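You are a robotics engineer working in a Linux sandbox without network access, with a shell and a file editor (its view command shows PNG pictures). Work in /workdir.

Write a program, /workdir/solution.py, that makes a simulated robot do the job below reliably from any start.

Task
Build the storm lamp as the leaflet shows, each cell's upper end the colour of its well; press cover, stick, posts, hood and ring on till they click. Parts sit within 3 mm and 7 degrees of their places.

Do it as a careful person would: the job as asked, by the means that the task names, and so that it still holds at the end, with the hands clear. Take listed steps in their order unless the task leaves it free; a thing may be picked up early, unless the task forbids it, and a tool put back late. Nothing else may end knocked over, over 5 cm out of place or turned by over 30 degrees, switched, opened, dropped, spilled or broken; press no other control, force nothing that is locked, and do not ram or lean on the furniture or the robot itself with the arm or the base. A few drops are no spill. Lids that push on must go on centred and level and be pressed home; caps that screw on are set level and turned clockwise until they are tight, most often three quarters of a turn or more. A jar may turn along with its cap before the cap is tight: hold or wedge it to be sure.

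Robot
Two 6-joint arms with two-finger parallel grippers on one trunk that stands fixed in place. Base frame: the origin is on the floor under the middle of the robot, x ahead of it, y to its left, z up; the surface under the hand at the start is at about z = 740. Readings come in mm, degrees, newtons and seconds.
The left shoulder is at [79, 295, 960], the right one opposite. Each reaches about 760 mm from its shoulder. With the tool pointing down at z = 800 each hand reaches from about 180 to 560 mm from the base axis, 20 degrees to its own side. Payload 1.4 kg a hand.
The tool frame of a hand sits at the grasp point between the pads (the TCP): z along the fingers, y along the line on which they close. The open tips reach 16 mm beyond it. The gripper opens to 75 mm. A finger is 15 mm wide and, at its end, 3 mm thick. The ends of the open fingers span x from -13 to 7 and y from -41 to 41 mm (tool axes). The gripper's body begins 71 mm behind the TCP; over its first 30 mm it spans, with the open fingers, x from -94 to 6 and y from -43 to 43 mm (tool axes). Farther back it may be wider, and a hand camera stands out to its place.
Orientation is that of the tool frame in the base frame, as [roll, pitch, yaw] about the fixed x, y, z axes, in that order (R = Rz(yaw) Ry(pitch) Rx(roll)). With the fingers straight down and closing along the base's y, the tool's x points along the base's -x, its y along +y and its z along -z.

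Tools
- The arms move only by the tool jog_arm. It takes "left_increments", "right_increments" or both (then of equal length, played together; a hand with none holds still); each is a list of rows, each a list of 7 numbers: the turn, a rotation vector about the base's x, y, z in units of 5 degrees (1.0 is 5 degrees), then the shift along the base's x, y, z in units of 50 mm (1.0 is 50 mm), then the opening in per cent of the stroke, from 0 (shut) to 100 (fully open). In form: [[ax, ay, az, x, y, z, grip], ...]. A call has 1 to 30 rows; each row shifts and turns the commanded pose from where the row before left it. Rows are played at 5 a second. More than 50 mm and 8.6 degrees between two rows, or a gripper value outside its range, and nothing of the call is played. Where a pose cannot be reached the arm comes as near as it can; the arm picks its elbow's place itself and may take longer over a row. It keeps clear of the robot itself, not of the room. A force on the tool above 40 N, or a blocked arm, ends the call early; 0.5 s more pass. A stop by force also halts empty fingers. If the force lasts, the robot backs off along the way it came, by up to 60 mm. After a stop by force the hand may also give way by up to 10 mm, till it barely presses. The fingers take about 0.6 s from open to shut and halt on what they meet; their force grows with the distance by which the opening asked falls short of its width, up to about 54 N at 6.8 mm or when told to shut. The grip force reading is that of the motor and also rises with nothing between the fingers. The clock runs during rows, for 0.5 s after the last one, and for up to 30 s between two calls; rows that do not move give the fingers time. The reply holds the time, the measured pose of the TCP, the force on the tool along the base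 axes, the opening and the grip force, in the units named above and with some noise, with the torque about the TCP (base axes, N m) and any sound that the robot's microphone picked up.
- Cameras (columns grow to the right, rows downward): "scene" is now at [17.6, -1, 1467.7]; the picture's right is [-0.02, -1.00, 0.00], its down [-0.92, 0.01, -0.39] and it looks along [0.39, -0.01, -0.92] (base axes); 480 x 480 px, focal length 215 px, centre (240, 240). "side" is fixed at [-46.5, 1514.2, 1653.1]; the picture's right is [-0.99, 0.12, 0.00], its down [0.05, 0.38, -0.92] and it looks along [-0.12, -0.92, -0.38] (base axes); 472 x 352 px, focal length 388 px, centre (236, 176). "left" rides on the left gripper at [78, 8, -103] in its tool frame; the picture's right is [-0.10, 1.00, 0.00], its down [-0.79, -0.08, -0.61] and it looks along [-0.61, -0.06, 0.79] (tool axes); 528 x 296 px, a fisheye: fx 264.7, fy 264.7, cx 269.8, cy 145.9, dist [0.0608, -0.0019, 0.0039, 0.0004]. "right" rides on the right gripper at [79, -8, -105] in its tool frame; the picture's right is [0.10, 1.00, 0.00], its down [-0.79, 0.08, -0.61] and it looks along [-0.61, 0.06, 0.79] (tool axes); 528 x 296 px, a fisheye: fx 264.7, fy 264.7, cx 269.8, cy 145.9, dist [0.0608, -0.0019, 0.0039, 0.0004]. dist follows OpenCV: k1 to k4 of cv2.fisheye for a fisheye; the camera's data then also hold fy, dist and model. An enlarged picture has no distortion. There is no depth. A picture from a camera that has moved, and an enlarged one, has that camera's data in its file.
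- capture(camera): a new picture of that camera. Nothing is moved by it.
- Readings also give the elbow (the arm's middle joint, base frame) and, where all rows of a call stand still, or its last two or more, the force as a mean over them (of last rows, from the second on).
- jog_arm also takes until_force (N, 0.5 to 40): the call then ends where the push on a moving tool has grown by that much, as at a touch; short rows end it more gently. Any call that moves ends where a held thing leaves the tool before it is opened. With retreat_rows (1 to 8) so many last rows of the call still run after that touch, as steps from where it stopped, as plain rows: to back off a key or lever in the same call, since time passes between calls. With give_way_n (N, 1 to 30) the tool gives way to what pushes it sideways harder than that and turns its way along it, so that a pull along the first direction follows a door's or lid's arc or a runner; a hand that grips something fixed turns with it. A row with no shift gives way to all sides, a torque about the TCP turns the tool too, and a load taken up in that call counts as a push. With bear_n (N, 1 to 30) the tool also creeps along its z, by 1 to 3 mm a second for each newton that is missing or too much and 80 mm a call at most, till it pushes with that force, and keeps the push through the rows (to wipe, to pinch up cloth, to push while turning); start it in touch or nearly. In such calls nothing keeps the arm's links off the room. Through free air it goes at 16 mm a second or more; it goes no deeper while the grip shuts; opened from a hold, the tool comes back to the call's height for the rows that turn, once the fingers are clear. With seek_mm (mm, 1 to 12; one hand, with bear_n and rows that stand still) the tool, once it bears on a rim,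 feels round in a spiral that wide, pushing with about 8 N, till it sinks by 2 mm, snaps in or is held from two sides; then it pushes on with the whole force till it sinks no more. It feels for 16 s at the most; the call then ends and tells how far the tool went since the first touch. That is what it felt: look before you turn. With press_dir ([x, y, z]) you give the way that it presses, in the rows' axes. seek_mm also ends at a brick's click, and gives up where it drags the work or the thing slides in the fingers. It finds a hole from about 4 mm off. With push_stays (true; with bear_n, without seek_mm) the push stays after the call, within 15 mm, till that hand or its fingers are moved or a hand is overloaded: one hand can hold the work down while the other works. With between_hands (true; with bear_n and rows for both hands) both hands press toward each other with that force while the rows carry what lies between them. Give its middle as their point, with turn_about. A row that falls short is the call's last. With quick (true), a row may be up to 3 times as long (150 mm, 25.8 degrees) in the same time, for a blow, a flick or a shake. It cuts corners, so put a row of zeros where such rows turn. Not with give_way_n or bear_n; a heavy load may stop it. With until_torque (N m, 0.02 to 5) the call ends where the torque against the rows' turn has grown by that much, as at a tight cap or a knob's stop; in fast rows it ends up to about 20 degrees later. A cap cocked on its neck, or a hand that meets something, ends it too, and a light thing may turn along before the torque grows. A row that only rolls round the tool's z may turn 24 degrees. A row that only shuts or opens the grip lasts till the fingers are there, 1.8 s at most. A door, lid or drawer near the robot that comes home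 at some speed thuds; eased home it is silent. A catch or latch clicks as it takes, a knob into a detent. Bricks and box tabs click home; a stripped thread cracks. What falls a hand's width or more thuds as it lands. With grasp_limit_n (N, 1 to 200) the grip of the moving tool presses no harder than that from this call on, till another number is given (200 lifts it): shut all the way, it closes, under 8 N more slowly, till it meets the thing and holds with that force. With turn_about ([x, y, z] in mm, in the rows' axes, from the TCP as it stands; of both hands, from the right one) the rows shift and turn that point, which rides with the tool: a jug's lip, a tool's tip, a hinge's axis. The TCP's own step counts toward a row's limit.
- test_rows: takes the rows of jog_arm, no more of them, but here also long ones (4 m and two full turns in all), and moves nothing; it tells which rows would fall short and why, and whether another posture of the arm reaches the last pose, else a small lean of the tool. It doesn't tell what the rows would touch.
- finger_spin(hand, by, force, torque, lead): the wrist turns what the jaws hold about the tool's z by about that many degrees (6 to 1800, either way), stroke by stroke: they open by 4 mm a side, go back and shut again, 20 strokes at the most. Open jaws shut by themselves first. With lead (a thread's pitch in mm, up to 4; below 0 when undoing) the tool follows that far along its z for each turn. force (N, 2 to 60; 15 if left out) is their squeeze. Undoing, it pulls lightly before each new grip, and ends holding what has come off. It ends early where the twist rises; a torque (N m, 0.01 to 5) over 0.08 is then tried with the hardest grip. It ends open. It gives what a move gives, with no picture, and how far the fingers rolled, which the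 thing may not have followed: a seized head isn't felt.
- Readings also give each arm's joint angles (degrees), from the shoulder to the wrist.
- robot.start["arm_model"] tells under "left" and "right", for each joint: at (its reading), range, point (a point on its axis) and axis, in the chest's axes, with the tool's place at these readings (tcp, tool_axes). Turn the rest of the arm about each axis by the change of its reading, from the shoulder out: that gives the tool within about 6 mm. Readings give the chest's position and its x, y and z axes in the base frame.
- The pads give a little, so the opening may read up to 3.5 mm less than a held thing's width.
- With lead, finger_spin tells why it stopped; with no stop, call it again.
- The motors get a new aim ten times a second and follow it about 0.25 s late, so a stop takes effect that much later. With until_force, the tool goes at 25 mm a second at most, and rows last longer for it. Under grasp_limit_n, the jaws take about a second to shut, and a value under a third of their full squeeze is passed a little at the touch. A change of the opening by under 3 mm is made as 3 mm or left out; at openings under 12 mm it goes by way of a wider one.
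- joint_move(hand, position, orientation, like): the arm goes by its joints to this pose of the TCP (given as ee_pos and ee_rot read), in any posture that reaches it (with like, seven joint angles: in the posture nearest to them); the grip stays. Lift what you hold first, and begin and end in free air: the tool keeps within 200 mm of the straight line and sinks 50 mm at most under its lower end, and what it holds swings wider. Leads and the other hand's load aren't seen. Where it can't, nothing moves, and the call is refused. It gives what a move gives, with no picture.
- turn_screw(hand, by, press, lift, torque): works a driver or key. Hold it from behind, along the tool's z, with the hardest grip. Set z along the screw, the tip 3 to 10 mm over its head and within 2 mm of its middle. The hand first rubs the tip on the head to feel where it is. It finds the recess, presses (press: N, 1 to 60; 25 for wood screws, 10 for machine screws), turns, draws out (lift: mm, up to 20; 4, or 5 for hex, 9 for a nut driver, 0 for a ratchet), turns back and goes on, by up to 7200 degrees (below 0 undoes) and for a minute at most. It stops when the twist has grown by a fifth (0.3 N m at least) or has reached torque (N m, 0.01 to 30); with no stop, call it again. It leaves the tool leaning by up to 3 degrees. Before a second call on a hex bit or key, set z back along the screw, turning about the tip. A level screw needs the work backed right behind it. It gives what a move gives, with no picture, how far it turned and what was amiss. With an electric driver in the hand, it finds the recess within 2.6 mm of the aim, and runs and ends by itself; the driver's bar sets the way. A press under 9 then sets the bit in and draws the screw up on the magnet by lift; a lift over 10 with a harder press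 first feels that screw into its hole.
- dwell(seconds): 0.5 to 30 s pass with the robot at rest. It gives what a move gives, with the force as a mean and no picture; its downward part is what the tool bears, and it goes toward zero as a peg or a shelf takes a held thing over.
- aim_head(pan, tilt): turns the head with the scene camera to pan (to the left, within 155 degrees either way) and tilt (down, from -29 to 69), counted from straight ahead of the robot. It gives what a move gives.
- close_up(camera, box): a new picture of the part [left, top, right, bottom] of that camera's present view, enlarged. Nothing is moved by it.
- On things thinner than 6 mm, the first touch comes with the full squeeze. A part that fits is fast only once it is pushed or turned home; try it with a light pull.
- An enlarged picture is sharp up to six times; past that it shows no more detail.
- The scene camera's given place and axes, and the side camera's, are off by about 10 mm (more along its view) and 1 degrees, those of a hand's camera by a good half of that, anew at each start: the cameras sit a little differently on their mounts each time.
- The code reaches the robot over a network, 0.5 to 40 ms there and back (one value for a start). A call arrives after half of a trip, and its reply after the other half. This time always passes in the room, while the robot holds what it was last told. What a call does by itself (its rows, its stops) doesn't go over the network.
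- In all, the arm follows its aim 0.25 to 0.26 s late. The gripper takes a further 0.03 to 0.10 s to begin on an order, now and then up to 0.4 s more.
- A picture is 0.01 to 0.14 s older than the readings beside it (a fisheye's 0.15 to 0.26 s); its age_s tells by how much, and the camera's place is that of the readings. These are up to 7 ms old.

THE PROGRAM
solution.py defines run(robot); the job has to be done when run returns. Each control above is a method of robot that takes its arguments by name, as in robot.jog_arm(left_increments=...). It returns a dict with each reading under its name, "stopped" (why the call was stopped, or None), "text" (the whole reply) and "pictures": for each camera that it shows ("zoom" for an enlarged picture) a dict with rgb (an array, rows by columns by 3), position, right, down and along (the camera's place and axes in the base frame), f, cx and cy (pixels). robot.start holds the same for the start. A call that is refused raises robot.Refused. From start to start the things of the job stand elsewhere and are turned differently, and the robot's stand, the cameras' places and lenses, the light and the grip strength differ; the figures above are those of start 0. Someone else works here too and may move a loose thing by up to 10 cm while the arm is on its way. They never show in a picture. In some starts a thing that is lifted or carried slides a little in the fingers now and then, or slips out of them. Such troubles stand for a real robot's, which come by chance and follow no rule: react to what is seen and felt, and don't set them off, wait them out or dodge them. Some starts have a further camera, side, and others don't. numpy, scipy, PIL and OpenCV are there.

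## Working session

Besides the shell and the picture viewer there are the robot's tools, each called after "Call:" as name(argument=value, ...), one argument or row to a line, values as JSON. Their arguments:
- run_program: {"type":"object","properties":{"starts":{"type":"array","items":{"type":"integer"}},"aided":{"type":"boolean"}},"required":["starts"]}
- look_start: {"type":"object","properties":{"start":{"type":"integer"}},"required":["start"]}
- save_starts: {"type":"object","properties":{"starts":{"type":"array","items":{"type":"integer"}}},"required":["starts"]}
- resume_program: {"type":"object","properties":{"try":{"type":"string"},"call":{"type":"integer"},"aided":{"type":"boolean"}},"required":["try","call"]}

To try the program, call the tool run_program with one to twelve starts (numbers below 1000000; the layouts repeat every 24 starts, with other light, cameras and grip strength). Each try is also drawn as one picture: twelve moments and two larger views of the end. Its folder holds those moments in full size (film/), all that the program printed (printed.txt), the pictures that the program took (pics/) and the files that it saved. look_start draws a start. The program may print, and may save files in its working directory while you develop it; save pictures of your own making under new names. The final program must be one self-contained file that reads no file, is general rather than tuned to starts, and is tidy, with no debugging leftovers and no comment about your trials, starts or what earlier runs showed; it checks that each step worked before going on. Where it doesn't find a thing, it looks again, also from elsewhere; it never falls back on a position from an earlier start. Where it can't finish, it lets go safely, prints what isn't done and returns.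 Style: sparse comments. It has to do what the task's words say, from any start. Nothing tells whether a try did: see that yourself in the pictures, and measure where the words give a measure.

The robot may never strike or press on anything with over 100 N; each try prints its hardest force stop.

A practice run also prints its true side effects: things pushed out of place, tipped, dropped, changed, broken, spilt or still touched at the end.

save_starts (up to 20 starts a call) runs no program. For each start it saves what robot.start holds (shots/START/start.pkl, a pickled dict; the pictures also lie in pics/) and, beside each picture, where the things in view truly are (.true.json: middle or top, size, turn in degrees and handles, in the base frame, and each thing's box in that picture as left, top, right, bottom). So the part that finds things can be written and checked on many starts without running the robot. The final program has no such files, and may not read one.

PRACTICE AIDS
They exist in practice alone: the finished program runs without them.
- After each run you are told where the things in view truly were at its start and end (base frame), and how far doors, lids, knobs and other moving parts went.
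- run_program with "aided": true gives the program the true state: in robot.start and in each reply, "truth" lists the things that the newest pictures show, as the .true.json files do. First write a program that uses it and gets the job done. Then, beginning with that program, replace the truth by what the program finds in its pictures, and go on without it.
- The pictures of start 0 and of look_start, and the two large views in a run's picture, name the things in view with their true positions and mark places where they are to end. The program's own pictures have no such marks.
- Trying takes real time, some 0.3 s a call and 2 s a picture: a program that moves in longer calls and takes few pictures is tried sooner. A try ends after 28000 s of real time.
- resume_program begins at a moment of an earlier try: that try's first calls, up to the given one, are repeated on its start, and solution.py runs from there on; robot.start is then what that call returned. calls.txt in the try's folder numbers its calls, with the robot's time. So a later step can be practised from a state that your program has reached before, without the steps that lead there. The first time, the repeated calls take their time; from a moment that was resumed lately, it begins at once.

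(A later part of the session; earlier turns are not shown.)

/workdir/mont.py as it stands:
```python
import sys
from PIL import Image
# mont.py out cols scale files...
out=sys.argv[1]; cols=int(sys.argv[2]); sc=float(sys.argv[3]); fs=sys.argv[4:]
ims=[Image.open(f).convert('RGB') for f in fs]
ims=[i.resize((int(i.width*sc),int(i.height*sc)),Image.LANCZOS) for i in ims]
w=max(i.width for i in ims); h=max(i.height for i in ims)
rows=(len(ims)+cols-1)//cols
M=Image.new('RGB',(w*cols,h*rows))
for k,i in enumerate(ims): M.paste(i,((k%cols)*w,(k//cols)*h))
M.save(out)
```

```bash
cd /workdir/runs/050_start91/pics && python ../../../mont.py /workdir/m.png 6 0.42 568_zoom.png 571_right.png 572_zoom.png 574_zoom.png 576_zoom.png 583_zoom.png 595_zoom.png 598_zoom.png 604_zoom.png 609_zoom.png 612_zoom.png 615_zoom.png 620_zoom.png 621_zoom.png 627_zoom.png 632_zoom.png 637_zoom.png 641_zoom.png 645_zoom.png 648_zoom.png 654_zoom.png 659_zoom.png 664_zoom.png 667_zoom.png 722_zoom.png 726_zoom.png 729_zoom.png 734_zoom.png 739_zoom.png 743_zoom.png; ls /workdir/m.png; cat 574_zoom.json; sed -n 1620,1842p /workdir/solution.py
```

```text
/workdir/m.png
{"position": [388.9, -359.4, 919.2], "right": [-0.0539, 0.9985, 0.0072], "down": [0.4683, 0.0189, 0.8834], "along": [0.882, 0.051, -0.4686], "f": 551.4, "cx": 265.9, "cy": 356.0, "age_s": 0.249}# ---------------------------------------------------------------- handling

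PAD = np.array([0.5, 0, 10])
TIPS = np.array([[7, 0, TIP], [-4.7, 0, TIP]])
LEANS = (10, 0, 20, -10, 30, -20, 40, -30, 50)
ROLLS = (0, -8, 8, -16, 16, -24, 24)
YAWS = np.arange(0, 360, 15)
GAP, SIDE_GAP = 22, 14


def lifted(T, height):
    return at(z=height) @ T


def top_of(kind):
    return max(piece[-1] for piece in BULK[kind])


def grasp(kind, yaw, lean):
    """The tool's pose in the frame of a part that it holds."""
    R = hand_axes(yaw, lean)
    return pose(R, (GRIPS[kind][1] + ((PAD - TIPS) @ R[2]).max()) * UP - R @ PAD)


def grasps(kind, yaws=YAWS):
    """Ways to hold an upright part, in groups: how unusual the lean is, and the poses."""
    if kind == "ring":
        return [(((lean - 8) / 20) ** 2 + (tilt / 20) ** 2,
                 [lifted(pose(turn([0, tilt, 0])), HOOP) @ lifted(grasp(kind, yaw, lean), -HOOP) for yaw in (90, 270)])
                for lean in LEANS for tilt in (0, -15, 15, -30, 30)]
    return [(((lean - 8) / 20) ** 2, [grasp(kind, yaw, lean) for yaw in yaws]) for lean in LEANS]


def side_grasps(kind, T):
    """Ways to take a part that lies at T, best by its lower half: how unusual each is, and the pose."""
    (_, height, width, along), middle = SIDES[kind], SHAPES[kind].middle[2]
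    floor, heading = apply(T, middle * UP)[2] - height, np.degrees(np.arctan2(T[1, 2], T[0, 2]))
    places = [(0, along, 0, width)] + [(8, z, 0, width) for z in (middle, 2 * middle - 12, 14) if kind != "ring"]
    places += [(8, middle, 90, 2 * middle)] * (kind in CELLS)
    for (odd, along, across, width), yaw, lean, roll in itertools.product(places, (0, 180), LEANS, ROLLS):
        corners = np.vstack([TIPS + [0, s * (width / 2 + SIDE_GAP / 2 + 3), 0] for s in (-1, 1)])
        R = turn([0, 0, heading + across]) @ turn([roll, 0, 0]) @ hand_axes(yaw, lean)
        tool = pose(R, apply(T, along * UP) - R @ (PAD - 4 * UP))
        lift = max(0, floor + 1.5 - apply(tool, corners)[:, 2].min())
        short = max(0, lift / -R[2, 2] - 4)
        if short < 2.6 and not (across and roll):
            odd += 4 * (kind == "ring" and yaw == 0)
            yield odd + ((lean - 8) / 25) ** 2 + (roll / 12) ** 2 + short ** 2, inv(T) @ tool @ at(z=lift / R[2, 2])


def endwise(G):
    return abs(G[2, 1]) > 0.8


def span_of(kind, T, G):
    return top_of(kind) if endwise(G) else SIDES[kind][2] if lies(kind, T) else GRIPS[kind][0]


def rise_of(kind, T):
    """How far over its grasp the open hand is clear of a part."""
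    return SIDES[kind][2] / 2 + 32 if lies(kind, T) else top_of(kind) - GRIPS[kind][1] + 25


def way_to(kind, T):
    """From where a hand comes to a part."""
    return UP if lies(kind, T) else T[:3, 2]


def opening_for(kind, T, G):
    return min(STROKE, span_of(kind, T, G) + (SIDE_GAP if lies(kind, T) else GAP))


def hand_at(G, opening):
    balls = hand_balls(opening)
    return apply(G, balls[:, :3]), balls[:, 3]


def in_fingers(part):
    return inv(part.T) @ pose(p=PAD)


class Hands(Finder):
    """Taking loose parts and setting them down."""

    def costs(self, arm, poses, way, opening, obstacles, pressed=False):
        """How awkward each pose is, with the straight way out from it; infinite where it cannot be had."""
        poses = np.array(poses)
        line = np.stack([poses] * 3, 1)
        line[..., :3, 3] += np.linspace(0, 1, 3)[:, None] * way[..., None, :]
        q = arm.posture(line)
        slack = arm.chain.slack(q).min(1)
        cost, ok = np.full(len(poses), np.inf), slack > 4
        if ok.any():
            q, poses = q[ok], poses[ok]
            room = self.clearance(arm, q, obstacles, hand_balls(opening)).min(1)
            cost[ok] = (np.maximum(0, 16 - slack[ok]) / 6) ** 2 + (np.maximum(0, 7 - room) / 3) ** 2
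            cost[ok] += (q[:, 0, 5] / 80) ** 2
            cost[ok] += np.where(room < min(-0.5, 2 - self.attempt), np.inf, 0)
            cost[ok] += 8 * hidden_by_robot((poses @ arm.mount)[:, :3, 3], poses[:, :3, 3] - 20 * UP)
            if pressed:
                cost[ok] += [min(6, (norm(np.degrees(arm.chain.rates(one[0])[2, 3:])) / 50) ** 2) for one in q]
        return cost + self.random.exponential(0.01 + 0.7 * self.attempt, len(cost))

    def carrying(self, arm, part, G, targets, high, pressed):
        """How awkward it is to bring a part in the grasp G down onto each target."""
        opening = GRIPS[part.kind][0] + 6
        return self.costs(arm, np.array(targets) @ G, high * UP, opening, self.obstacles(part), pressed)

    def takes(self, part, T):
        """The ways to take a part that rests at T, best first: cost, arm, grasp."""
        kind, lying, ways = part.kind, lies(part.kind, T), []
        options = side_grasps(kind, T) if lying else [(unusual, G) for unusual, group in grasps(kind) for G in group]
        way, obstacles = rise_of(kind, T) * way_to(kind, T), self.obstacles(part)
        for opening, group in itertools.groupby(options, lambda option: opening_for(kind, T, option[1])):
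            unusual, group = zip(*group)
            tools = lifted(T, 5 * lying) @ np.array(group)
            for arm in self.arms:
                sights = np.linspace(apply(T, part.shape.middle), (tools @ arm.mount)[:, :3, 3], 10)[2:]
                screened = distances(sights, obstacles).min(0) < 0
                costs = unusual + self.costs(arm, tools, way, opening, obstacles) + 4 * screened
                ways += [(cost, arm, G) for cost, G in zip(costs, group) if cost < np.inf]
        return sorted(ways, key=lambda way: way[0])

    def plan(self, part, T, *job):
        """The best way to take a part from T towards one of the job's targets: cost, arm, grasp, which target."""
        kind, best, takes = part.kind, (np.inf, None, None, None), self.takes(part, T)
        if lies(kind, T):
            passed = {arm: self.deliveries(self.other(arm), part, *job) for arm in self.arms}
        tried = set()
        for first, arm, G in takes:
            if first > best[0]:
                break
            if lies(kind, T):
                second, _, which = self.beside(kind, G, passed[arm], 1)[0]
            elif kind in KEYED or (arm, round(G[2, 2], 3), round(G[2, 0], 3)) not in tried:
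                tried.add((arm, round(G[2, 2], 3), round(G[2, 0], 3)))
                costs = self.carrying(arm, part, G, *job)
                second, which = costs.min(), costs.argmin()
            else:
                continue
            best = min(best, (first + second, arm, G, which), key=lambda way: way[0])
        return best

    def deliveries(self, arm, part, *job):
        """The grasps in which an arm can bring a part that it is handed to a target: cost, grasp, which target."""
        ways = []
        for unusual, group in grasps(part.kind, (90, 270)):
            for G in group:
                cost = self.carrying(arm, part, G, *job)
                ways.append((unusual + cost.min(), G, cost.argmin()))
        return sorted([way for way in ways if way[0] < np.inf], key=lambda way: way[0])

    def beside(self, kind, held, deliveries, count):
        """The best few of the deliveries that leave room for a hand that holds the part from the side."""
        giver = hand_at(held, span_of(kind, LYING[kind], held) + 8)
        width, best = GRIPS[kind][0], [(np.inf, None, None)] * count
        for cost, G, which in deliveries:
            if cost < best[-1][0]:
                room = min(apart(hand_at(G, opening), giver, 0) for opening in (width, width + GAP))
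                cost += (max(0, 12 - room) / 3) ** 2 if room > 3 else np.inf
                best = sorted(best + [(cost, G, which)], key=lambda way: way[0])[:count]
        return best

    def meetings(self, giver, G):
        """Poses of a held part at which the other hand can take it in the grasp G, best first: cost, pose."""
        part, taker, side = giver.load, self.other(giver), np.sign(giver.parent.T[1, 3])
        q = self.random.uniform([-80, -50, -30, -115, -60, -100], [10, 40, 55, -20, 60, 100], (40000, 6))
        q[:, 0] *= side
        T = giver.parent.T @ giver.chain.pose(q) @ part.T
        T = T[((T[:, :3, 3] > [230, -150, 850]) & (T[:, :3, 3] < [480, 150, 1100])).all(1)]
        T = T[taker.chain.slack(taker.posture(T @ G)) > 15][:400]
        tools, obstacles = (T @ inv(part.T), T @ G), self.obstacles()
        cost = (self.costs(giver, tools[0], -60 * tools[0][:, :3, 2], giver.span + 10, obstacles)
                + self.costs(taker, tools[1], 70 * T[:, :3, 2], STROKE, obstacles))
        q = giver.posture(tools[0]), taker.posture(tools[1])
        for arm, postures in zip((giver, taker), q):
            cost += (np.maximum(0, 35 - self.clearance(arm, postures, obstacles)) / 10) ** 2
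            cost += ((postures[:, 3:5] - [-60, 0]) ** 2).sum(1) / 3000 + (T[:, 2, 3] - TABLE) / 250
        return [(cost[i], T[i]) for i in np.argsort(cost)[:40] if cost[i] < np.inf
                and apart(arm_balls(giver, q[0][i]), arm_balls(taker, q[1][i]), 30) > 0]

    def sites(self, arm, part, T, G):
        """Free places for a part, upright unless it lies at T, easiest first in the grasp G: cost, pose."""
        radius, rest, obstacles = part.shape.radius, at(z=TABLE), self.obstacles(part)[1:]
        if lies(part.kind, T):
            radius, rest = part.shape.size, rest @ LYING[part.kind] @ at(yaw=np.degrees(np.arctan2(T[2, 0], T[2, 1])))
        points = self.random.uniform(self.area.min(0), self.area.max(0), (8000, 2))
        sides = ConvexHull(self.area).equations
        room = distances(np.c_[points, np.full(len(points), TABLE + 15)], obstacles)
        room = np.minimum(room, 30 - (points @ sides[:, :2].T + sides[:, 2]).max(1)) - radius
        points, tight = points[room > 0], (np.maximum(0, 30 - room[room > 0]) / 7) ** 2
        poses = np.array([at(*point, 0, self.random.uniform(0, 360)) @ rest for point in points]).reshape(-1, 4, 4)
        tight[arm.chain.slack(arm.posture(poses @ G)) < 8] = np.inf
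        easy = np.argsort(tight)[:200]
        costs = tight[easy] + self.costs(arm, poses[easy] @ G, 40 * UP, opening_for(part.kind, T, G), obstacles)
        return [(costs[i], poses[easy[i]]) for i in np.argsort(costs)[:15] if costs[i] < np.inf]

    def take_hold(self, arm, part, G):
        kind, T = part.kind, part.place()
        part.sideways, rise, way = lies(kind, T), rise_of(kind, T), way_to(kind, T)
        width, arm.opening = span_of(kind, T, G), opening_for(kind, T, G)

        def aim(height):
            return pose(p=height * way) @ part.place() @ G

        self.travel(arm, arm.posture(aim(rise)), arm.posture(aim(0)))
        self.check_neighbours(arm, part)
        for height in (rise, rise - 20, 0):
            if height < rise:
                arm.move(aim(height), learn=height > 0)
            part.loosen([1, 1, 0, 0, 0, 1], part.level())
            if not self.sees(arm, part, 18):
                raise Astray(part)
            arm.trim(aim(height), PAD, [1.5, 1.5, 4 if height else 1.2, 1.5, 1.5, 3], 3)
        part.origin = part.place()
        if not self.close_on(arm, part, width):
            raise Astray(part)

    def pick(self, arm, part, G):
        self.take_hold(arm, part, G)
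        arm.move(lifted(arm.place(), 36), 4)
        self.check_hold(arm)
```

View /workdir/m.png

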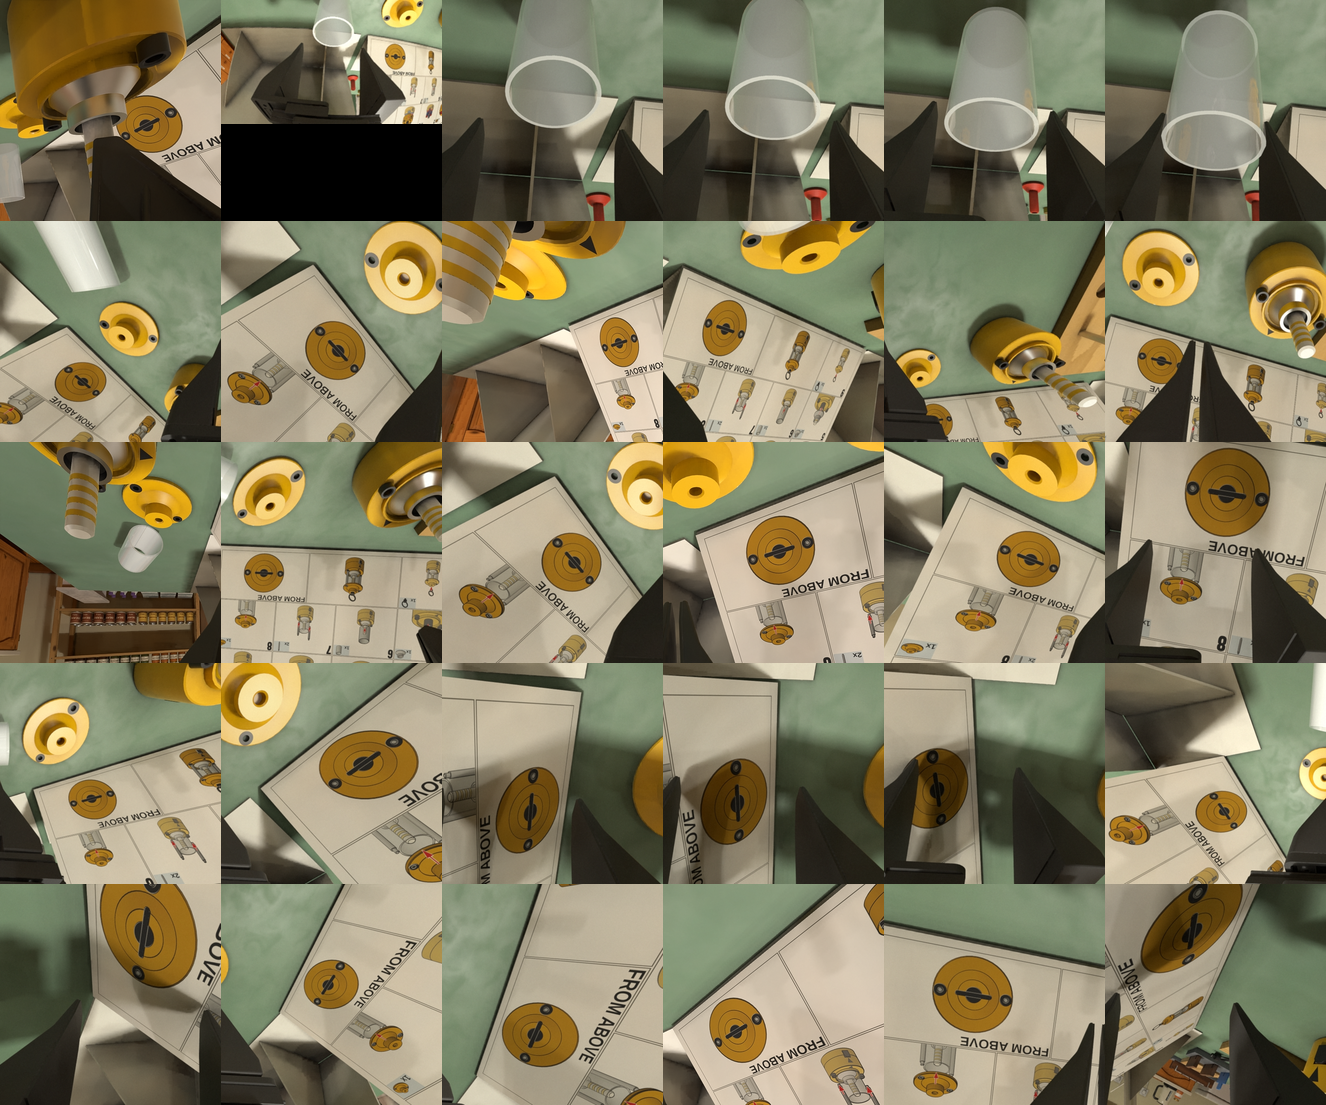

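```bash
cd /workdir && grep -n "^class Arm" solution.py; sed -n '/^class Arm/,/^# ------.*room/p' solution.py
```

```text
761:class Arm(Body):
class Arm(Body):
    """The true tool frame of one arm, and the driving of it against its friction."""

    def __init__(self, world, robot, side):
        self.robot, self.side, self.chain = robot, side, Chain(robot.start, side)
        stand = Body(world, "stand", None, nudge(self.chain.shoulder, [4, 0, -1, 0, -0.8, 0]), (7, 4, 3, 0.3, 0.3, 0.5))
        super().__init__(world, "hand", stand, np.eye(4), (1, 0.4, 0.4, 1.8, 2, 2) + (DRIFT,) * 6)
        self.error = np.array([0, 0, 0.5] + [0.0] * 9)
        self.q, self.play, self.learnt = None, np.zeros(6), np.zeros((2, 6))
        self.unsure = variance([1] * 3 + [0.1] * 15)
        self.read(robot.start)
        self.command, self.opening, self.snaps = self.read_pose, STROKE, 0
        self.load, self.span = None, 0
        self.mount = inv(self.read_pose) @ Picture(robot.start["pictures"][side]).read
        self.camera = Body(world, "camera", self, self.mount, (3.5, 3.5, 7, 0.6, 0.6, 0.6))

    def correct(self, d):
        self.error += d
        q = self.q + self.bias(self.q) + self.play
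        self.T, J = self.chain.pose(q), self.chain.rates(q)
        self.rates = np.tile(np.vstack([self.T[:3, :3].T @ J[:3], self.T[:3, :3].T @ J[3:]]), 2)

    def bias(self, q):
        return self.error[:6] + self.error[6:] + FLEX * self.chain.weight(q)

    def read(self, reply, path=()):
        side, chain = self.side, self.chain
        self.read_pose = pose(Rotation.from_euler("xyz", reply[side + "_ee_rot"], degrees=True).as_matrix(),
                              reply[side + "_ee_pos"])
        self.width = reply[side + "_width"]
        q = (np.array(reply[side + "_joint angles"])[JOINTS] - SQUARE) * chain.signs
        q += np.linalg.pinv(chain.rates(q)[:3]) @ (self.read_pose - chain.shoulder @ chain.pose(q))[:3, 3]
        self.follow(q, path)

    def follow(self, q, path=()):
        """The joints have gone along a path to the readings q: take up their play and drift."""
        steps = np.diff([q if self.q is None else self.q, *path, q], axis=0)
        for d in steps:
            self.play = np.clip(self.play - d, -PLAY, PLAY)
        moved, P = np.abs(steps).sum(0), self.world.P
        keep, cols = np.exp(-moved / 15), np.arange(6, 12) + self.cols.start
        P[cols] *= keep[:, None]
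        P[:, cols] *= keep
        P[cols, cols] += DRIFT ** 2 * (1 - keep ** 2) + 0.04 ** 2 * np.minimum(1, moved / 0.3)
        self.error[6:] *= keep
        self.q = q
        self.correct(0)

    def posture(self, T):
        """The joint readings at which the tool truly has these poses."""
        q = self.chain.angles(inv(self.parent.T) @ T)
        return q - self.bias(q) - self.play

    def pose_at(self, q):
        return self.parent.T @ self.chain.pose(q + self.bias(q) + self.play)

    def lag(self, q, way):
        """How far the command must lead joints that move this way (0: that are to rest)."""
        weight = self.chain.weight(q)
        friction = [0.53, 0.39, 0.34, 0.72, 0.8, 0.79] + np.abs(weight) * [0, 0.12, 0.125, 0.3, 0.2, 0.2]
        sag = [0, -0.07, -0.1, 0.12, 0, 0] + weight * [0, -0.01, -0.02, -0.23, -0.97, -0.3]
        return sag + self.learnt[0] + way * (friction + self.learnt[1])

    def rows(self, commands):
        """The rows that take the commanded pose through these joint commands."""
        rows, last = [], self.command
        for T in self.chain.shoulder @ self.chain.pose(np.array(commands)):
            shift, spin = T[:3, 3] - last[:3, 3], turn_of(T[:3, :3] @ last[:3, :3].T)
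            n = int(max(norm(shift) / 48, norm(spin) / 8.3)) + 1
            rows += [[*map(float, spin / n / 5), *map(float, shift / n / 50), self.opening / STROKE * 100]] * n
            last = T
        return rows, last

    def commands(self, path, push=None):
        steps = np.diff([self.q, *path], axis=0)
        ways = np.sign(steps) * (np.abs(steps).sum(0) > 0.06)
        commands = np.array(path) + self.lag(np.array(path), ways)
        if push:
            force, point = push
            torque = np.degrees(self.chain.rates(path[-1], point)[:3].T @ force) / 1000
            commands += np.linspace(0, 1, len(path) + 1)[1:, None] * torque / STIFFNESS
        return commands, ways[-1]

    def allowed(self, path):
        """Whether the robot's own check lets the arm take this path."""
        commands = self.commands(path)[0]
        rows = self.rows(commands[::-1][::len(path) // 24 + 1][::-1])[0]
        return "every row" in self.robot.test_rows(**{self.side + "_increments": rows[:30]})["text"]

    def jog(self, rows, path=(), **options):
        """Play rows; returns the reply's text, and whether all of them were played."""
        text = ""
        for i in range(0, len(rows), 30):
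            reply = self.robot.jog_arm(**{self.side + "_increments": rows[i:i + 30]}, **options)
            text += reply["text"]
            whole = not reply["stopped"] and "out of reach" not in reply["text"]
            if not whole:
                break
        self.read(reply, path if whole else ())
        self.snaps += "snap" in text
        if not whole:
            self.command = self.read_pose
            self.unsure[:6, :6] += variance([3, 3, 3, 0.8, 0.8, 0.8])
        if self.load is not None and self.opening == 0 and self.width < self.span / 2 - 1:
            part, self.load = self.load, None
            part.attach(None)
            raise Astray(part)
        return text, whole

    def drive(self, path, push=None, learn=True):
        """Follow a path of joint readings, at its end with a force on a point of the tool."""
        commands, way = self.commands(path, push)
        ease = [] if push else [path[-1] + self.lag(path[-1], 0)]
        rows, self.command = self.rows([*commands, *[commands[-1]] * 3, *ease])
        text, whole = self.jog(rows, path)
        if not whole and not push:
            raise Trouble("the %s arm was stopped" % self.side)
        if learn and not push and way.any():
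            self.learn(np.clip(path[-1] - self.q, -0.7, 0.7), way)
        return text

    def learn(self, short, way):
        """Correct the commanded pose, the sag and the friction by how far the joints have fallen short."""
        H = np.hstack([np.linalg.pinv(self.chain.rates(self.q)), np.eye(6), np.diag(way)])[way != 0]
        P = self.unsure + variance([0.12] * 3 + [0.005] * 3 + [0.02] * 6 + [0.005] * 6)
        gain = P @ H.T @ np.linalg.inv(H @ P @ H.T + 0.04 * np.eye(len(H)))
        d, self.unsure = gain @ short[way != 0], P - gain @ H @ P
        self.command = pose(turn(-d[3:6]) @ self.command[:3, :3], self.command[:3, 3] - d[:3])
        self.learnt = self.learnt * [[0.99], [1]] + d[6:].reshape(2, 6)

    def relax(self):
        self.drive([self.q] * 2, learn=False)

    def straight(self, T, pace=6):
        """The path of a straight move of the tool to T, at pace mm a row."""
        here = self.place()
        d = gap(here, T)
        n = int(max(norm(d[:3]) / pace, norm(d[3:]) / 4)) + 2
        path = self.posture(np.array([nudge(here, d * (k + 1) / n) for k in range(n)]))
        if self.chain.slack(path).min() < min(1, self.chain.slack(self.q) - 0.5):
            raise Trouble("out of the %s arm's reach" % self.side)
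        return path

    def move(self, T, pace=6, **options):
        return self.drive(self.straight(T, pace), **options)

    def trim(self, T, point, slack, tries=5):
        """Bring a point of the tool onto its place at T by the fewest joints; slack per axis in mm and degrees."""
        for attempt in range(tries + 1):
            here = self.place()
            miss = np.r_[apply(T, point) - apply(here, point), turn_of(T[:3, :3] @ here[:3, :3].T)] / slack
            if norm(miss) < 1 or attempt == tries:
                return attempt
            J, options = self.chain.rates(self.q, point) / np.array(slack)[:, None], []
            for use in itertools.product((0, 1), repeat=6):
                A = J * use
                d = np.linalg.solve(A.T @ A + 0.02 * np.eye(6), A.T @ miss)
                if any(use) and (np.abs(d) > 0.07).sum() == sum(use):
                    options.append((norm(miss - A @ d) ** 2 + ((A * SCATTER) ** 2).sum(), d))
            if not options:
                return attempt
            d = min(options, key=lambda option: option[0])[1]
            d += (self.play + np.sign(d) * PLAY) * (d != 0)
            self.drive([self.q + d / 2, self.q + d])

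    def grip(self, opening, force=200):
        self.opening = min(opening, STROKE)
        self.jog([[0] * 6 + [self.opening / STROKE * 100]] * (7 if opening == 0 else 4), grasp_limit_n=force)


# ---------------------------------------------------------------- keeping clear

# Balls that cover a finger (z, thickness, the x of each), the gripper and the links (link, x, z, radius).
FINGER = ((12.5, 3.2, (5.5, 1, -3.8)), (7, 4.5, (4.2, -2.5, -9.5)), (1, 6, (2.5, -6, -15)), (-8, 8.5, (1, -11, -22)),
          (-18, 12, (0, -15, -29)), (-30, 16, (-2, -20, -38)), (-45, 22, (-4, -28, -52)),
          (-60, 26, (-6, -32, -58, -80)))
GRIPPER = ([(x, y, -86, 22) for x in (-12, -44, -76) for y in (-28, 0, 28)] + [(-44, 0, z, 34) for z in (-120, -160)]
           + [(87, 0, -113, 28), (50, 0, -125, 16), (15, 0, -128, 16)])
LINKS = ([(1, 20, z, 48) for z in (120, 180, 240, 305)] + [(2, x, 365, 46) for x in (60, 110, 160, 210, 265)]
         + [(3, 305, 335, 34), (3, 333, 291, 40), (4, 265, 310, 34)])
# Balls round a hand that the robot itself keeps off its body.
GUARD = np.array([(x, s * y, z, r) for s in (1, -1) for x, y, z, r in (
    (5, 41, 10, 16), (-14, 20, -9, 39), (8, 53, -31, 14), (1, 52, -58, 26), (-51, 49, -81, 31), (-92, 61, -61, 17),
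    (-44, 0, -140, 43), (72, 10, -107, 28), (107, 13, -127, 9))])


def hidden_by_robot(eyes, points):
    """Whether the robot's plate is in the line from each eye to each point."""
    return eyes[..., 0] + (points - eyes)[..., 0] * np.clip((895 - eyes[..., 2]) / (points - eyes)[..., 2], 0, 1) < 160


def prism(T, x, y, length, width, radius, low, high):
    return inv(T @ at(x, y, (low + high) / 2)), np.array([length, width, (high - low) / 2]), radius


def bulk(body, T=None):
    return [prism(body.place() if T is None else T, *piece) for piece in BULK[body.kind]]


def distances(points, prisms):
    """From each point to the nearest prism."""
    best = np.full(points.shape[:-1], 200.0)
    for T, half, radius in prisms:
        d = np.abs(points @ T[:3, :3].T + T[:3, 3]) - half
        flat = np.hypot(np.maximum(d[..., 0], 0), np.maximum(d[..., 1], 0))
        flat += np.minimum(np.maximum(d[..., 0], d[..., 1]), 0) - radius
        best = np.minimum(best, np.hypot(np.maximum(flat, 0), np.maximum(d[..., 2], 0))
                          + np.minimum(np.maximum(flat, d[..., 2]), 0))
    return best


def hand_balls(opening):
    fingers = [(x, s * (opening + thick) / 2, z, thick / 2) for z, thick, xs in FINGER for x in xs for s in (1, -1)]
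    return np.array(fingers + GRIPPER)


def part_balls(kind, T):
    balls = []
    for x, y, length, _, radius, low, high in BULK[kind]:
        r = min(radius, 5, (high - low) / 2)
        around = np.arange(0, 2 * np.pi, 2 * np.pi / max(1, int(radius / 3) * (radius > r) + 3 * (radius > r)))
        balls += [(x + dx + (radius - r) * np.cos(a), y + (radius - r) * np.sin(a), z, r)
                  for z in np.linspace(low + r, high - r, int((high - low) / 22) + 2)
                  for a in around for dx in {-length, length}]
    balls = np.array(balls)
    return np.c_[apply(T, balls[:, :3]), balls[:, 3]]


def arm_balls(arm, q, held=None):
    """Centres in the room, and radii, of the balls that cover an arm in these postures."""
    if held is None:
        held = hand_balls(max(arm.width, arm.opening))
        if arm.load is not None:
            held = np.vstack([held, part_balls(arm.load.kind, arm.load.T)])
    M = arm.parent.T @ links(AXES, arm.chain.points, q + arm.error[:6])
    tool = M[..., 5, :, :] @ arm.chain.tool
    hand = np.swapaxes(tool[..., :3, :] @ np.c_[held[:, :3], np.ones(len(held))].T, -1, -2)
    rest = np.stack([(M[..., link, :3, :] @ [x, 0, z, 1]) for link, x, z, _ in LINKS], -2)
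    return np.concatenate([hand, rest], -2), np.r_[held[:, 3], [ball[3] for ball in LINKS]]


def apart(balls, others, least=4):
    """Room between two arms; the robot itself keeps all but their fingers well apart."""
    (A, a), (B, b) = balls, others
    A, a, B, b = A[..., a > least, :], a[a > least], B[b > least], b[b > least]
    d = np.sqrt(np.maximum((A ** 2).sum(-1)[..., None] + (B ** 2).sum(-1) - 2 * A @ B.T, 0))
    return (d - (a + 8 * (a > 15))[:, None] - b - 8 * (b > 15)).min((-1, -2))


def even_path(chain, corners, pace):
    """Postures along straight joint moves, about pace mm apart, closer at the ends; and the length."""
    fine = np.vstack([np.linspace(a, b, 12)[:-1] for a, b in zip(corners, corners[1:])] + [corners[-1]])
    steps = np.maximum(np.linalg.norm(np.diff(chain.pose(fine)[:, :3, 3], axis=0), axis=1),
                       6 * np.abs(np.diff(fine, axis=0)).max(1))
    s = np.r_[0, np.cumsum(steps + 1e-6)]
    t = np.linspace(0, 1, int(1.3 * s[-1] / pace) + 4)
    t = (t - 0.6 * np.sin(2 * np.pi * t) / (2 * np.pi)) * s[-1]
    return np.stack([np.interp(t, s, joint) for joint in fine.T], 1), s[-1]


class Room:
    """The arms, the parts and the furniture, and safe ways between them."""

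    def __init__(self, robot):
        self.robot, self.world = robot, World()
        self.arms = [Arm(self.world, robot, side) for side in ("left", "right")]
        self.parts, self.attempt = [], 0
        self.area, self.reached, self.leaflet = None, [], None
        self.furnish()
        self.random = np.random.default_rng(0)

    def other(self, arm):
        return self.arms[arm is self.arms[0]]

    def furnish(self, reached=()):
        """The table, the robot and the unseen room round it; the leaflets behind the parts; whatever is beside them."""
        self.furniture = [prism(at(), 500, 0, 1500, 1500, 0, TABLE - 200, TABLE),
                          prism(at(), -50, 0, 200, 400, 0, 830, 893),
                          prism(at(), 10, 0, 0, 0, 45, 893, 1500),
                          prism(at(), -630, 0, 500, 1500, 0, 0, 2000)]
        self.furniture += [prism(at(), -370, y, 500, 500, 0, 0, 2000) for y in (910, -910)]
        if self.area is None:
            self.furniture += [prism(at(), 500, 0, 1500, 1500, 0, TABLE, TABLE + 140),
                               prism(at(), 650, 0, 200, 1500, 0, TABLE, 1020)]
            return
        self.reached += list(reached)
        bounds = np.vstack([self.area, *(points - [16, 0] for points in self.reached)])
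        (_, right), (far, left) = bounds.min(0), bounds.max(0)
        foot = at(far + 18, self.leaflet, TABLE)
        self.furniture += [prism(foot @ pose(turn([0, 30, 0])), 50, 0, 50, 250, 0, 0, 315)]
        self.furniture += [prism(foot @ pose(turn([0, 6, 0])), 112, y, 100, 400, 0, 0, 274) for y in (585, -585)]
< truncated lines 293-1264 >
... > 0.15:
                others += [self.sense(pic, one) or 0 for one in self.lamp() if one not in (host, part)]
            own.append(self.sense(pic, part) or 0)
        return max(hosts or others) > 0.2, max(own) > 0.18

    def aim(self, arm, height, x=0, y=0):
        """The tool's pose that holds its part this high over the seat."""
        return self.seat(arm.load) @ at(x, y, height) @ inv(arm.load.T)

    def line_up(self, arm, height, rough=1, aside=(0, 0)):
        part = arm.load
        slack = rough * np.array([0.6, 0.6, 1.6, 0.9, 0.9, 0.8 if part.kind in ("cover", "hood") else 2])
        for _ in range(4):
            lamp_seen, part_seen = self.watch(arm, part)
            if not lamp_seen:
                raise Astray(self.root)
            if not part_seen:
                self.check_hold(arm, self.helpers)
            if arm.trim(self.aim(arm, height, *aside), part.T[:3, 3], slack) == 0 or rough > 1:
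                break

    def touched(self, arm, part):
        """Look again after a contact that may have shifted the lamp or the part; its height over the seat."""
        self.root.loosen([0.7, 0.7, 0, 0, 0, 0.7])
        part.loosen([0.5, 0.1, 1, 0.3, 1, 0.3], in_fingers(part) if part is arm.load else at())
        self.watch(arm, part)
        return self.off(part)[2]

    def sink(self, arm, height, slack, aside=(0, 0)):
        """Lower the part to a height, and work it to and fro where it sticks."""
        part = arm.load
        arm.move(self.aim(arm, height - 1, *aside), 2, learn=False)
        if self.touched(arm, part) < height + slack:
            return True
        turns = np.radians(np.arange(0, 721, 60))
        path = [self.aim(arm, height - 1, r * np.cos(a), r * np.sin(a)) for a, r in zip(turns, 1.5 * np.sin(turns / 4))]
        arm.drive(arm.posture(np.array(path)), push=(-3 * UP, part.T[:3, 3]))
        arm.relax()
        return self.touched(arm, part) < height + slack

    def press(self, arm, most):
        """Press the held part down, harder and harder, till it snaps or sinks more than the arm's flex explains."""
        part, snaps = arm.load, arm.snaps
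        for force in range(6, most + 1, 6):
            height = self.off(part)[2]
            if arm.snaps > snaps or height < -3 - 0.4 * force:
                break
            arm.drive([arm.posture(self.aim(arm, height - 1))] * 3, push=(-force * UP, part.T[:3, 3]))
        arm.relax()
        self.touched(arm, part)

    def check_turn(self, arm):
        """The lamp is round and may be turned unnoticed: follow its marks where they clearly show elsewhere."""
        root, shown = self.root, dict.fromkeys(range(-60, 61, 3), 0)
        for eye in [arm] + self.helpers:
            pic, others = self.picture(eye, root.middle(), 75), self.scenery(eye.camera, root)
            for yaw in shown:
                T = root.place(eye.camera) @ at(yaw=yaw)
                edges = Edges(pic, root.shape.marks, T, others + [(root.shape, T)], 8)
                shown[yaw] += (edges.slide(1).max() - 0.2) * len(edges.u) * 8 * edges.mm
        yaw = max(shown, key=shown.get)
        if abs(yaw) > 6 and shown[yaw] > max(8, shown[0] + 22):
            root.attach(None, at(yaw=yaw))
            root.loosen([1, 1, 0, 0, 0, 3])
            raise Trouble("the lamp has been turned")

    def call_helper(self, arm, part, later):
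        """Have the other hand's camera look at the seat from the side."""
        host, mouth = self.host(part), SEATS[part.kind][2]
        marks = [apply(self.seat(part), [0, 0, mouth + z]) for z in (0, 20, 40)]
        marks += [apply(host.place(), [x, y, top_of(host.kind) * 0.7]) for x, y in WELLS * np.array(1.7)]
        if part.kind == "hood":
            marks += [apply(self.seat(part), [x, 0, -10]) for x in (-POST_X, POST_X)]
        across = self.seat(part)[:3, 3] - arm.camera.place()[:3, 3]
        self.helpers = [self.other(arm)] * self.view(self.other(arm), marks, 200, across, [arm.posture(later)])

    def put_in(self, arm):
        part, kind = arm.load, arm.load.kind
        mouth, rest, high = SEATS[kind][2:]
        self.travel(arm, arm.posture(self.aim(arm, high)), arm.posture(self.aim(arm, 0)))
        self.call_helper(arm, part, self.aim(arm, 0))
        self.check_hold(arm, self.helpers)
        self.root.loosen([1, 1, 0, 0, 0, 1])
        self.line_up(arm, high, 2)
        self.check_turn(arm)
        if high - mouth > 60:
            arm.move(self.aim(arm, mouth + 32), 4)
            self.line_up(arm, mouth + 32, 1.5)
        snaps, aside = arm.snaps, np.zeros(2)
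        for attempt in range(6):
            arm.move(self.aim(arm, mouth + 4, *aside), 4)
            self.line_up(arm, mouth + 4, aside=aside)
            if self.sink(arm, max(rest, mouth - 7), 1.8, aside) and (mouth - 7 < rest or self.sink(arm, rest, 6)):
                break
            aside = np.clip(0.7 * (aside - self.off(part)[:2]), -3, 3) + self.random.normal(0, 0.2 * attempt, 2)
        else:
            raise Trouble("the %s does not go in" % kind)
        if kind in CLICKS and (arm.snaps == snaps or self.off(part)[2] > 1.5):
            self.press(arm, 36)
        part.clicked = arm.snaps > snaps
        self.release(arm, self.host(part))

    def push_home(self, part):
        """Take hold of a part that is not quite home, and press it again."""
        _, arm, G, _ = self.plan(part, part.place(), [part.place()], 5, True)
        if arm is None:
            raise Trouble("the %s cannot be reached" % part.kind)
        self.take_hold(arm, part, G)
        self.call_helper(arm, part, arm.place())
        self.touched(arm, part)
        snaps = arm.snaps
        self.press(arm, 42 if part.kind in CLICKS else 18)
        part.clicked, part.pushes = arm.snaps > snaps, part.pushes + 1
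        self.release(arm, self.host(part))
        return arm

    def is_home(self, arm, part):
        """Whether a part that has been let go has clicked or sits in its seat; raises where it is not even near."""
        self.root.loosen([1, 1, 0, 0, 0, 1])
        if part.clicked:
            part.put(self.host(part), part.seat, [0.3, 0.3, 0.3, 0.3, 0.3, 1])
            self.watch(arm, part)
            return True
        part.loosen([0.3, 0.3, 3, 1, 1, 1])
        if not all(self.watch(arm, part)):
            part.loosen([2, 2, 6, 4, 4, 4])
            points = [apply(self.seat(part), [0, 0, z]) for z in (SEATS[part.kind][2], top_of(part.kind))]
            if not any(min(self.sense(pic, one) or 0 for one in (self.host(part), part)) > 0.18
                       for pic in self.close_looks(points, 60)):
                raise Astray(part)
        middle = pose(p=part.shape.middle)
        off = gap(self.seat(part) @ middle, part.place() @ middle)
        askew = norm(off[:2]) > 4.5 or norm(off[3:5]) > 7 or part.kind in KEYED and abs(off[5]) > 5
        if askew or off[2] > 2.2 and part.kind in ("reflector", "globe"):
            part.attach(None)
            return False
        return off[2] < 2.2 and (part.kind not in CLICKS or part.pushes > 1)

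    def bring(self, part, seats):
        """Take a part up, unless it is in hand, and put it into one of its seats."""
        if part.kind not in KEYED:
            seats = [seat @ at(yaw=yaw) for seat in seats for yaw in YAWS]
        job = [self.host(part).place() @ seat for seat in seats], SEATS[part.kind][4], part.kind in CLICKS
        part.clicked, part.pushes = False, 0
        if part.parent is None:
            if part.kind not in TOPPLES or lies(part.kind, part.place()):
                self.relay(part, lambda T: self.plan(part, T, *job)[0])
            _, arm, G, which = self.plan(part, part.place(), *job)
            if arm is None and self.attempt % 3 == 1:
                raise Astray(part)
            if arm is None:
                raise Trouble("the %s cannot be brought to its place" % part.kind)
            part.seat = seats[which]
            self.pick(arm, part, G)
        elif not part.sideways:
            costs = self.carrying(part.parent, part, inv(part.T), *job)
            part.seat = seats[costs.argmin()] if costs.min() < np.inf else part.seat
        if part.sideways:
            part.seat = seats[self.hand_over(part.parent, *job)]
        arm = part.parent
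        self.put_in(arm)
        return arm

    def agreement(self, pic, yaw):
        """How well the lamp suits a picture if it is turned by yaw."""
        root, others = self.root.place(pic.arm.camera) @ at(yaw=yaw), self.scenery(pic.arm.camera, *self.parts)
        built = [(part.shape, root @ part.place(self.root)) for part in self.lamp()]
        return sum(search(pic, shape, [T], 3, others + [one for one in built if one[1] is not T])[0][0]
                   for shape, T in built) - abs(yaw) / 2500

    def find_lamp(self):
        """Look for the lamp by its topmost broad part, and move all of it there."""
        lamp, before = self.lamp(), self.root.place()
        top = max((part for part in lamp if part.kind in BROAD), key=lambda part: part.middle()[2])
        if len(lamp) == 1 and top.kind == "base":
            return self.find(top)
        T = top.place()
        for spot, pic in self.explore(T[:2, 3] + [(0, 0), (60, 60), (-60, -60), (60, -60), (-60, 60)]):
            others = self.scenery(pic.arm.camera, *lamp, *self.get("base"))
            for merit, _, S in self.sightings(pic, spot, top.kind, at(z=T[2, 3] - TABLE), others):
                if merit > 0.22:
                    self.stand(self.root, at(*(S - T)[:2, 3]) @ before, 6)
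                    yaw = max(range(-42, 43, 3), key=lambda yaw: self.agreement(pic, yaw))
                    self.stand(self.root, self.root.place() @ at(yaw=yaw), 6)
                    if (self.sense(pic, top, 0.22) or 0) > 0.22:
                        return
            self.stand(self.root, before, 6)
        raise Trouble("the lamp is lost")

    def find_board(self):
        """Look for the board, and move what stands in it along."""
        board, = self.get("board")
        inside = [(part, part.place(board)) for part in self.parts
                  if part is not board and part.parent is None and self.over_board(part.T[:3, 3])]
        self.find(board)
        for part, T in inside:
            self.stand(part, board.place() @ T, 3)

    def recover(self):
        """Draw the hands back, find what has gone astray, and now and then set a part down to take it anew."""
        for arm in self.arms:
            if arm.load is None and arm.opening == 0:
                arm.grip(arm.width + 20)
            if arm.place()[2, 3] < TABLE + 260:
                self.back_off(arm, 45)
        while self.astray:
            part = self.astray[0]
            if part is self.root:
                self.find_lamp()
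            else:
                if part.place()[2, 3] < TABLE + 18 and self.over_board(part.place()[:3, 3]):
                    self.find_board()
                self.find(part)
            self.astray = [one for one in self.astray if one is not part]
        for arm in self.arms:
            if arm.load is not None:
                patience = 4 if arm.load.kind in TOPPLES and not arm.load.sideways else 2
                if arm.load.seat is None or self.attempt % patience == 0:
                    self.put_back(arm)

    def persist(self, work, failure):
        """Try a piece of work until it tells that it is done, setting things right in between."""
        trouble = None
        for self.attempt in range(8):
            try:
                if trouble:
                    self.recover()
                    trouble = None
                if work():
                    return
            except Exception as new:
                trouble = new
                self.astray += [new.part] if isinstance(new, Astray) else []
        raise Trouble("%s: %s" % (failure, trouble) if trouble else failure)

    def fit(self, part, seats):
        """Bring a part to one of its seats, or press it further, and tell whether it is home."""
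        arm = self.push_home(part) if part.parent is self.host(part) else self.bring(part, seats)
        return self.is_home(arm, part)

    def make_way(self, part, height):
        """Move a late part, whose seat is this high over the base, out from behind the lamp that is to be."""
        seats = [self.root.place() @ at(z=height, yaw=yaw) for yaw in (0, 180)]

        def judge(T):
            self.furniture += [prism(self.root.place(), 0, 0, 0, 0, 54, 0, height - 14)]
            cost = self.plan(part, T, seats, SEATS[part.kind][4], True)[0]
            self.furniture.pop()
            return cost

        self.relay(part, judge)
        return True

    def steps(self):
        """The leaflet's order: each part with the seats that it may take."""
        cells = {kind: self.get(kind) for kind in CELLS}
        wells = sorted(zip(WELLS, self.wells), key=lambda well: well[1] == "R")
        steps = [(cells[CELLS[colour == "K"]].pop(), [(x, y, 0)]) for (x, y), colour in wells]
        steps += [(self.get(kind)[0], [(0, 0, 0)]) for kind in ("cover", "stick", "reflector", "globe")]
        steps += [(post, [(x, 0, 0)]) for post, x in zip(self.get("post"), (POST_X, -POST_X))]
        steps += [(self.get(kind)[0], [(0, 0, 0), (0, 0, 180)]) for kind in ("hood", "ring")]
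        return [(part, [at(x, y, SEATS[part.kind][1], yaw) for x, y, yaw in seats]) for part, seats in steps]

    def prepare(self):
        self.persist(self.survey, "the parts are not all found")
        self.chart()
        self.todo, height = self.steps(), SEATS["cover"][1]
        for part in self.get("hood") + self.get("ring"):
            height += SEATS[part.kind][1]
            self.persist(lambda: self.make_way(part, height), "the %s stands in the way" % part.kind)

    def build(self):
        while self.todo:
            part, seats = self.todo[0]
            self.persist(lambda: self.fit(part, seats), "the %s is not home" % part.kind)
            if part.kind == "cover":
                part.attach(None)
                self.root.attach(part)
                self.root = part
            self.todo.pop(0)

    def withdraw(self):
        """Set down whatever is held, and take both hands away."""
        for arm in self.arms:
            for let_go in (self.put_back, self.put_back, self.lower, self.lower):
                with contextlib.suppress(Trouble, self.robot.Refused):
                    if arm.place()[2, 3] < TABLE + 260:
                        self.back_off(arm, 30)
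                    if arm.load is not None:
                        let_go(arm)
                    self.park(arm)
                    break


def run(robot):
    job = Builder(robot)
    try:
        job.prepare()
        job.build()
        print("The lamp is built.")
    except Trouble as trouble:
        print("Not done: %s. Not fitted: %s." % (trouble, ", ".join(part.kind for part, _ in job.todo) or "all parts"))
    job.withdraw()
```

```bash
cd /workdir && cat > solution.py <<'E'
def run(robot):
    print(robot.start['text'][:2500])
E
```

```text
(no output)
```

Call:
resume_program(
  try="runs/050_start91",
  call=535,
  aided=true,
)

```text
start 91: the program ran to its end; ended at 855 s after 0 calls; force stops 0; side effects: none; picture: runs/051_start91/film.png
truly, at the start (base frame, mm): lamp base middle [450.0, -57.0, 757.0], turned 83.0 degrees; lamp cell middle [306.0, 147.0, 770.0], turned 90.0 degrees; lamp cell middle [297.0, 207.0, 765.0], turned -47.0 degrees; lamp cell middle [306.0, 67.0, 770.0], turned 90.0 degrees; lamp cell middle [371.0, 67.0, 770.0], turned 90.0 degrees; reflector middle [352.0, -336.0, 753.0], turned -96.0 degrees; clear globe middle [505.0, -350.0, 784.0], turned 117.0 degrees; cell cover middle [318.0, -222.0, 770.0], turned -138.0 degrees; light stick middle [506.0, 147.0, 781.0], turned -90.0 degrees; guard post middle [441.0, 147.0, 798.0], turned -90.0 degrees; guard post middle [441.0, 67.0, 798.0], turned -90.0 degrees; lamp hood middle [489.0, -206.0, 756.0], turned -45.0 degrees; carrying ring middle [488.0, 295.0, 748.0], turned -102.0 degrees; lamp parts board middle [406.0, 107.0, 749.0], turned -90.0 degrees; cross divider middle [310.0, 435.0, 782.0], turned -90.0 degrees; cross divider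 middle [362.0, 435.0, 782.0], turned -90.0 degrees
truly, at the end (base frame, mm): lamp base middle [448.0, -58.0, 757.0], turned 83.0 degrees; lamp cell middle [431.0, -37.0, 771.0], turned 53.0 degrees; lamp cell middle [463.0, -78.0, 771.0], turned -87.0 degrees; lamp cell middle [426.0, -74.0, 771.0], turned 66.0 degrees; lamp cell middle [468.0, -42.0, 771.0], turned 68.0 degrees; reflector middle [447.0, -58.0, 819.0], turned -58.0 degrees; clear globe middle [451.0, -316.0, 769.0], turned 160.0 degrees; cell cover middle [447.0, -58.0, 796.0], turned 83.0 degrees; light stick middle [447.0, -58.0, 850.0], turned -141.0 degrees; guard post middle [441.0, 147.0, 798.0], turned -90.0 degrees; guard post middle [441.0, 67.0, 798.0], turned -90.0 degrees; lamp hood middle [489.0, -205.0, 756.0], turned -45.0 degrees; carrying ring middle [488.0, 295.0, 748.0], turned -102.0 degrees; lamp parts board middle [406.0, 107.0, 749.0], turned -90.0 degrees; storm lamp leaflet middle [674.0, -48.0, 873.0], turned -90.0 degrees; skimming bowl leaflet middle [676.0, -485.0, 873.0], turned 90.0 degrees
time: 855.5
left_ee_pos: [313.6, -15.1, 900.4]
left_ee_rot: [-178.4, 47.2, 100.1]
left_contact_force: [-0.6, 0.0, -0.2]
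left_torque: [0.03, 0.01, -0.01]
left_width: 3.5
left_grasp_force: 0.0
left_joint angles: [42.7, 8.6, 0.0, 123.2, 8.3, 62.3, -27.7]
left_elbow: [104.0, 260.0, 1221.1]
right_ee_pos: [467.1, -182.2, 894.0]
right_ee_rot: [177.0, 23.1, -162.9]
right_contact_force: [-0.2, -0.2, 0.7]
right_torque: [0.05, 0.0, 0.01]
right_width: 35.9
right_grasp_force: 0.1
right_joint angles: [14.8, 24.1, 0.0, 95.5, 37.4, 86.1, -2.0]
right_elbow: [182.9, -266.9, 1201.0]
right joints allow a turn about the tool's z of: [120.0, -120.0]
chest position: [-0.1, -0.2, 959.9]
chest axes: [[1.0, 0.0, 0.0], [0.0, 1.0, 0.0], [0.0, 0.0, 1.0]]
head pan, tilt: [-1.9, 61.4]
stopped in row 20 (right hand): the held thing left the tool; the commanded pose is now the measured one
```

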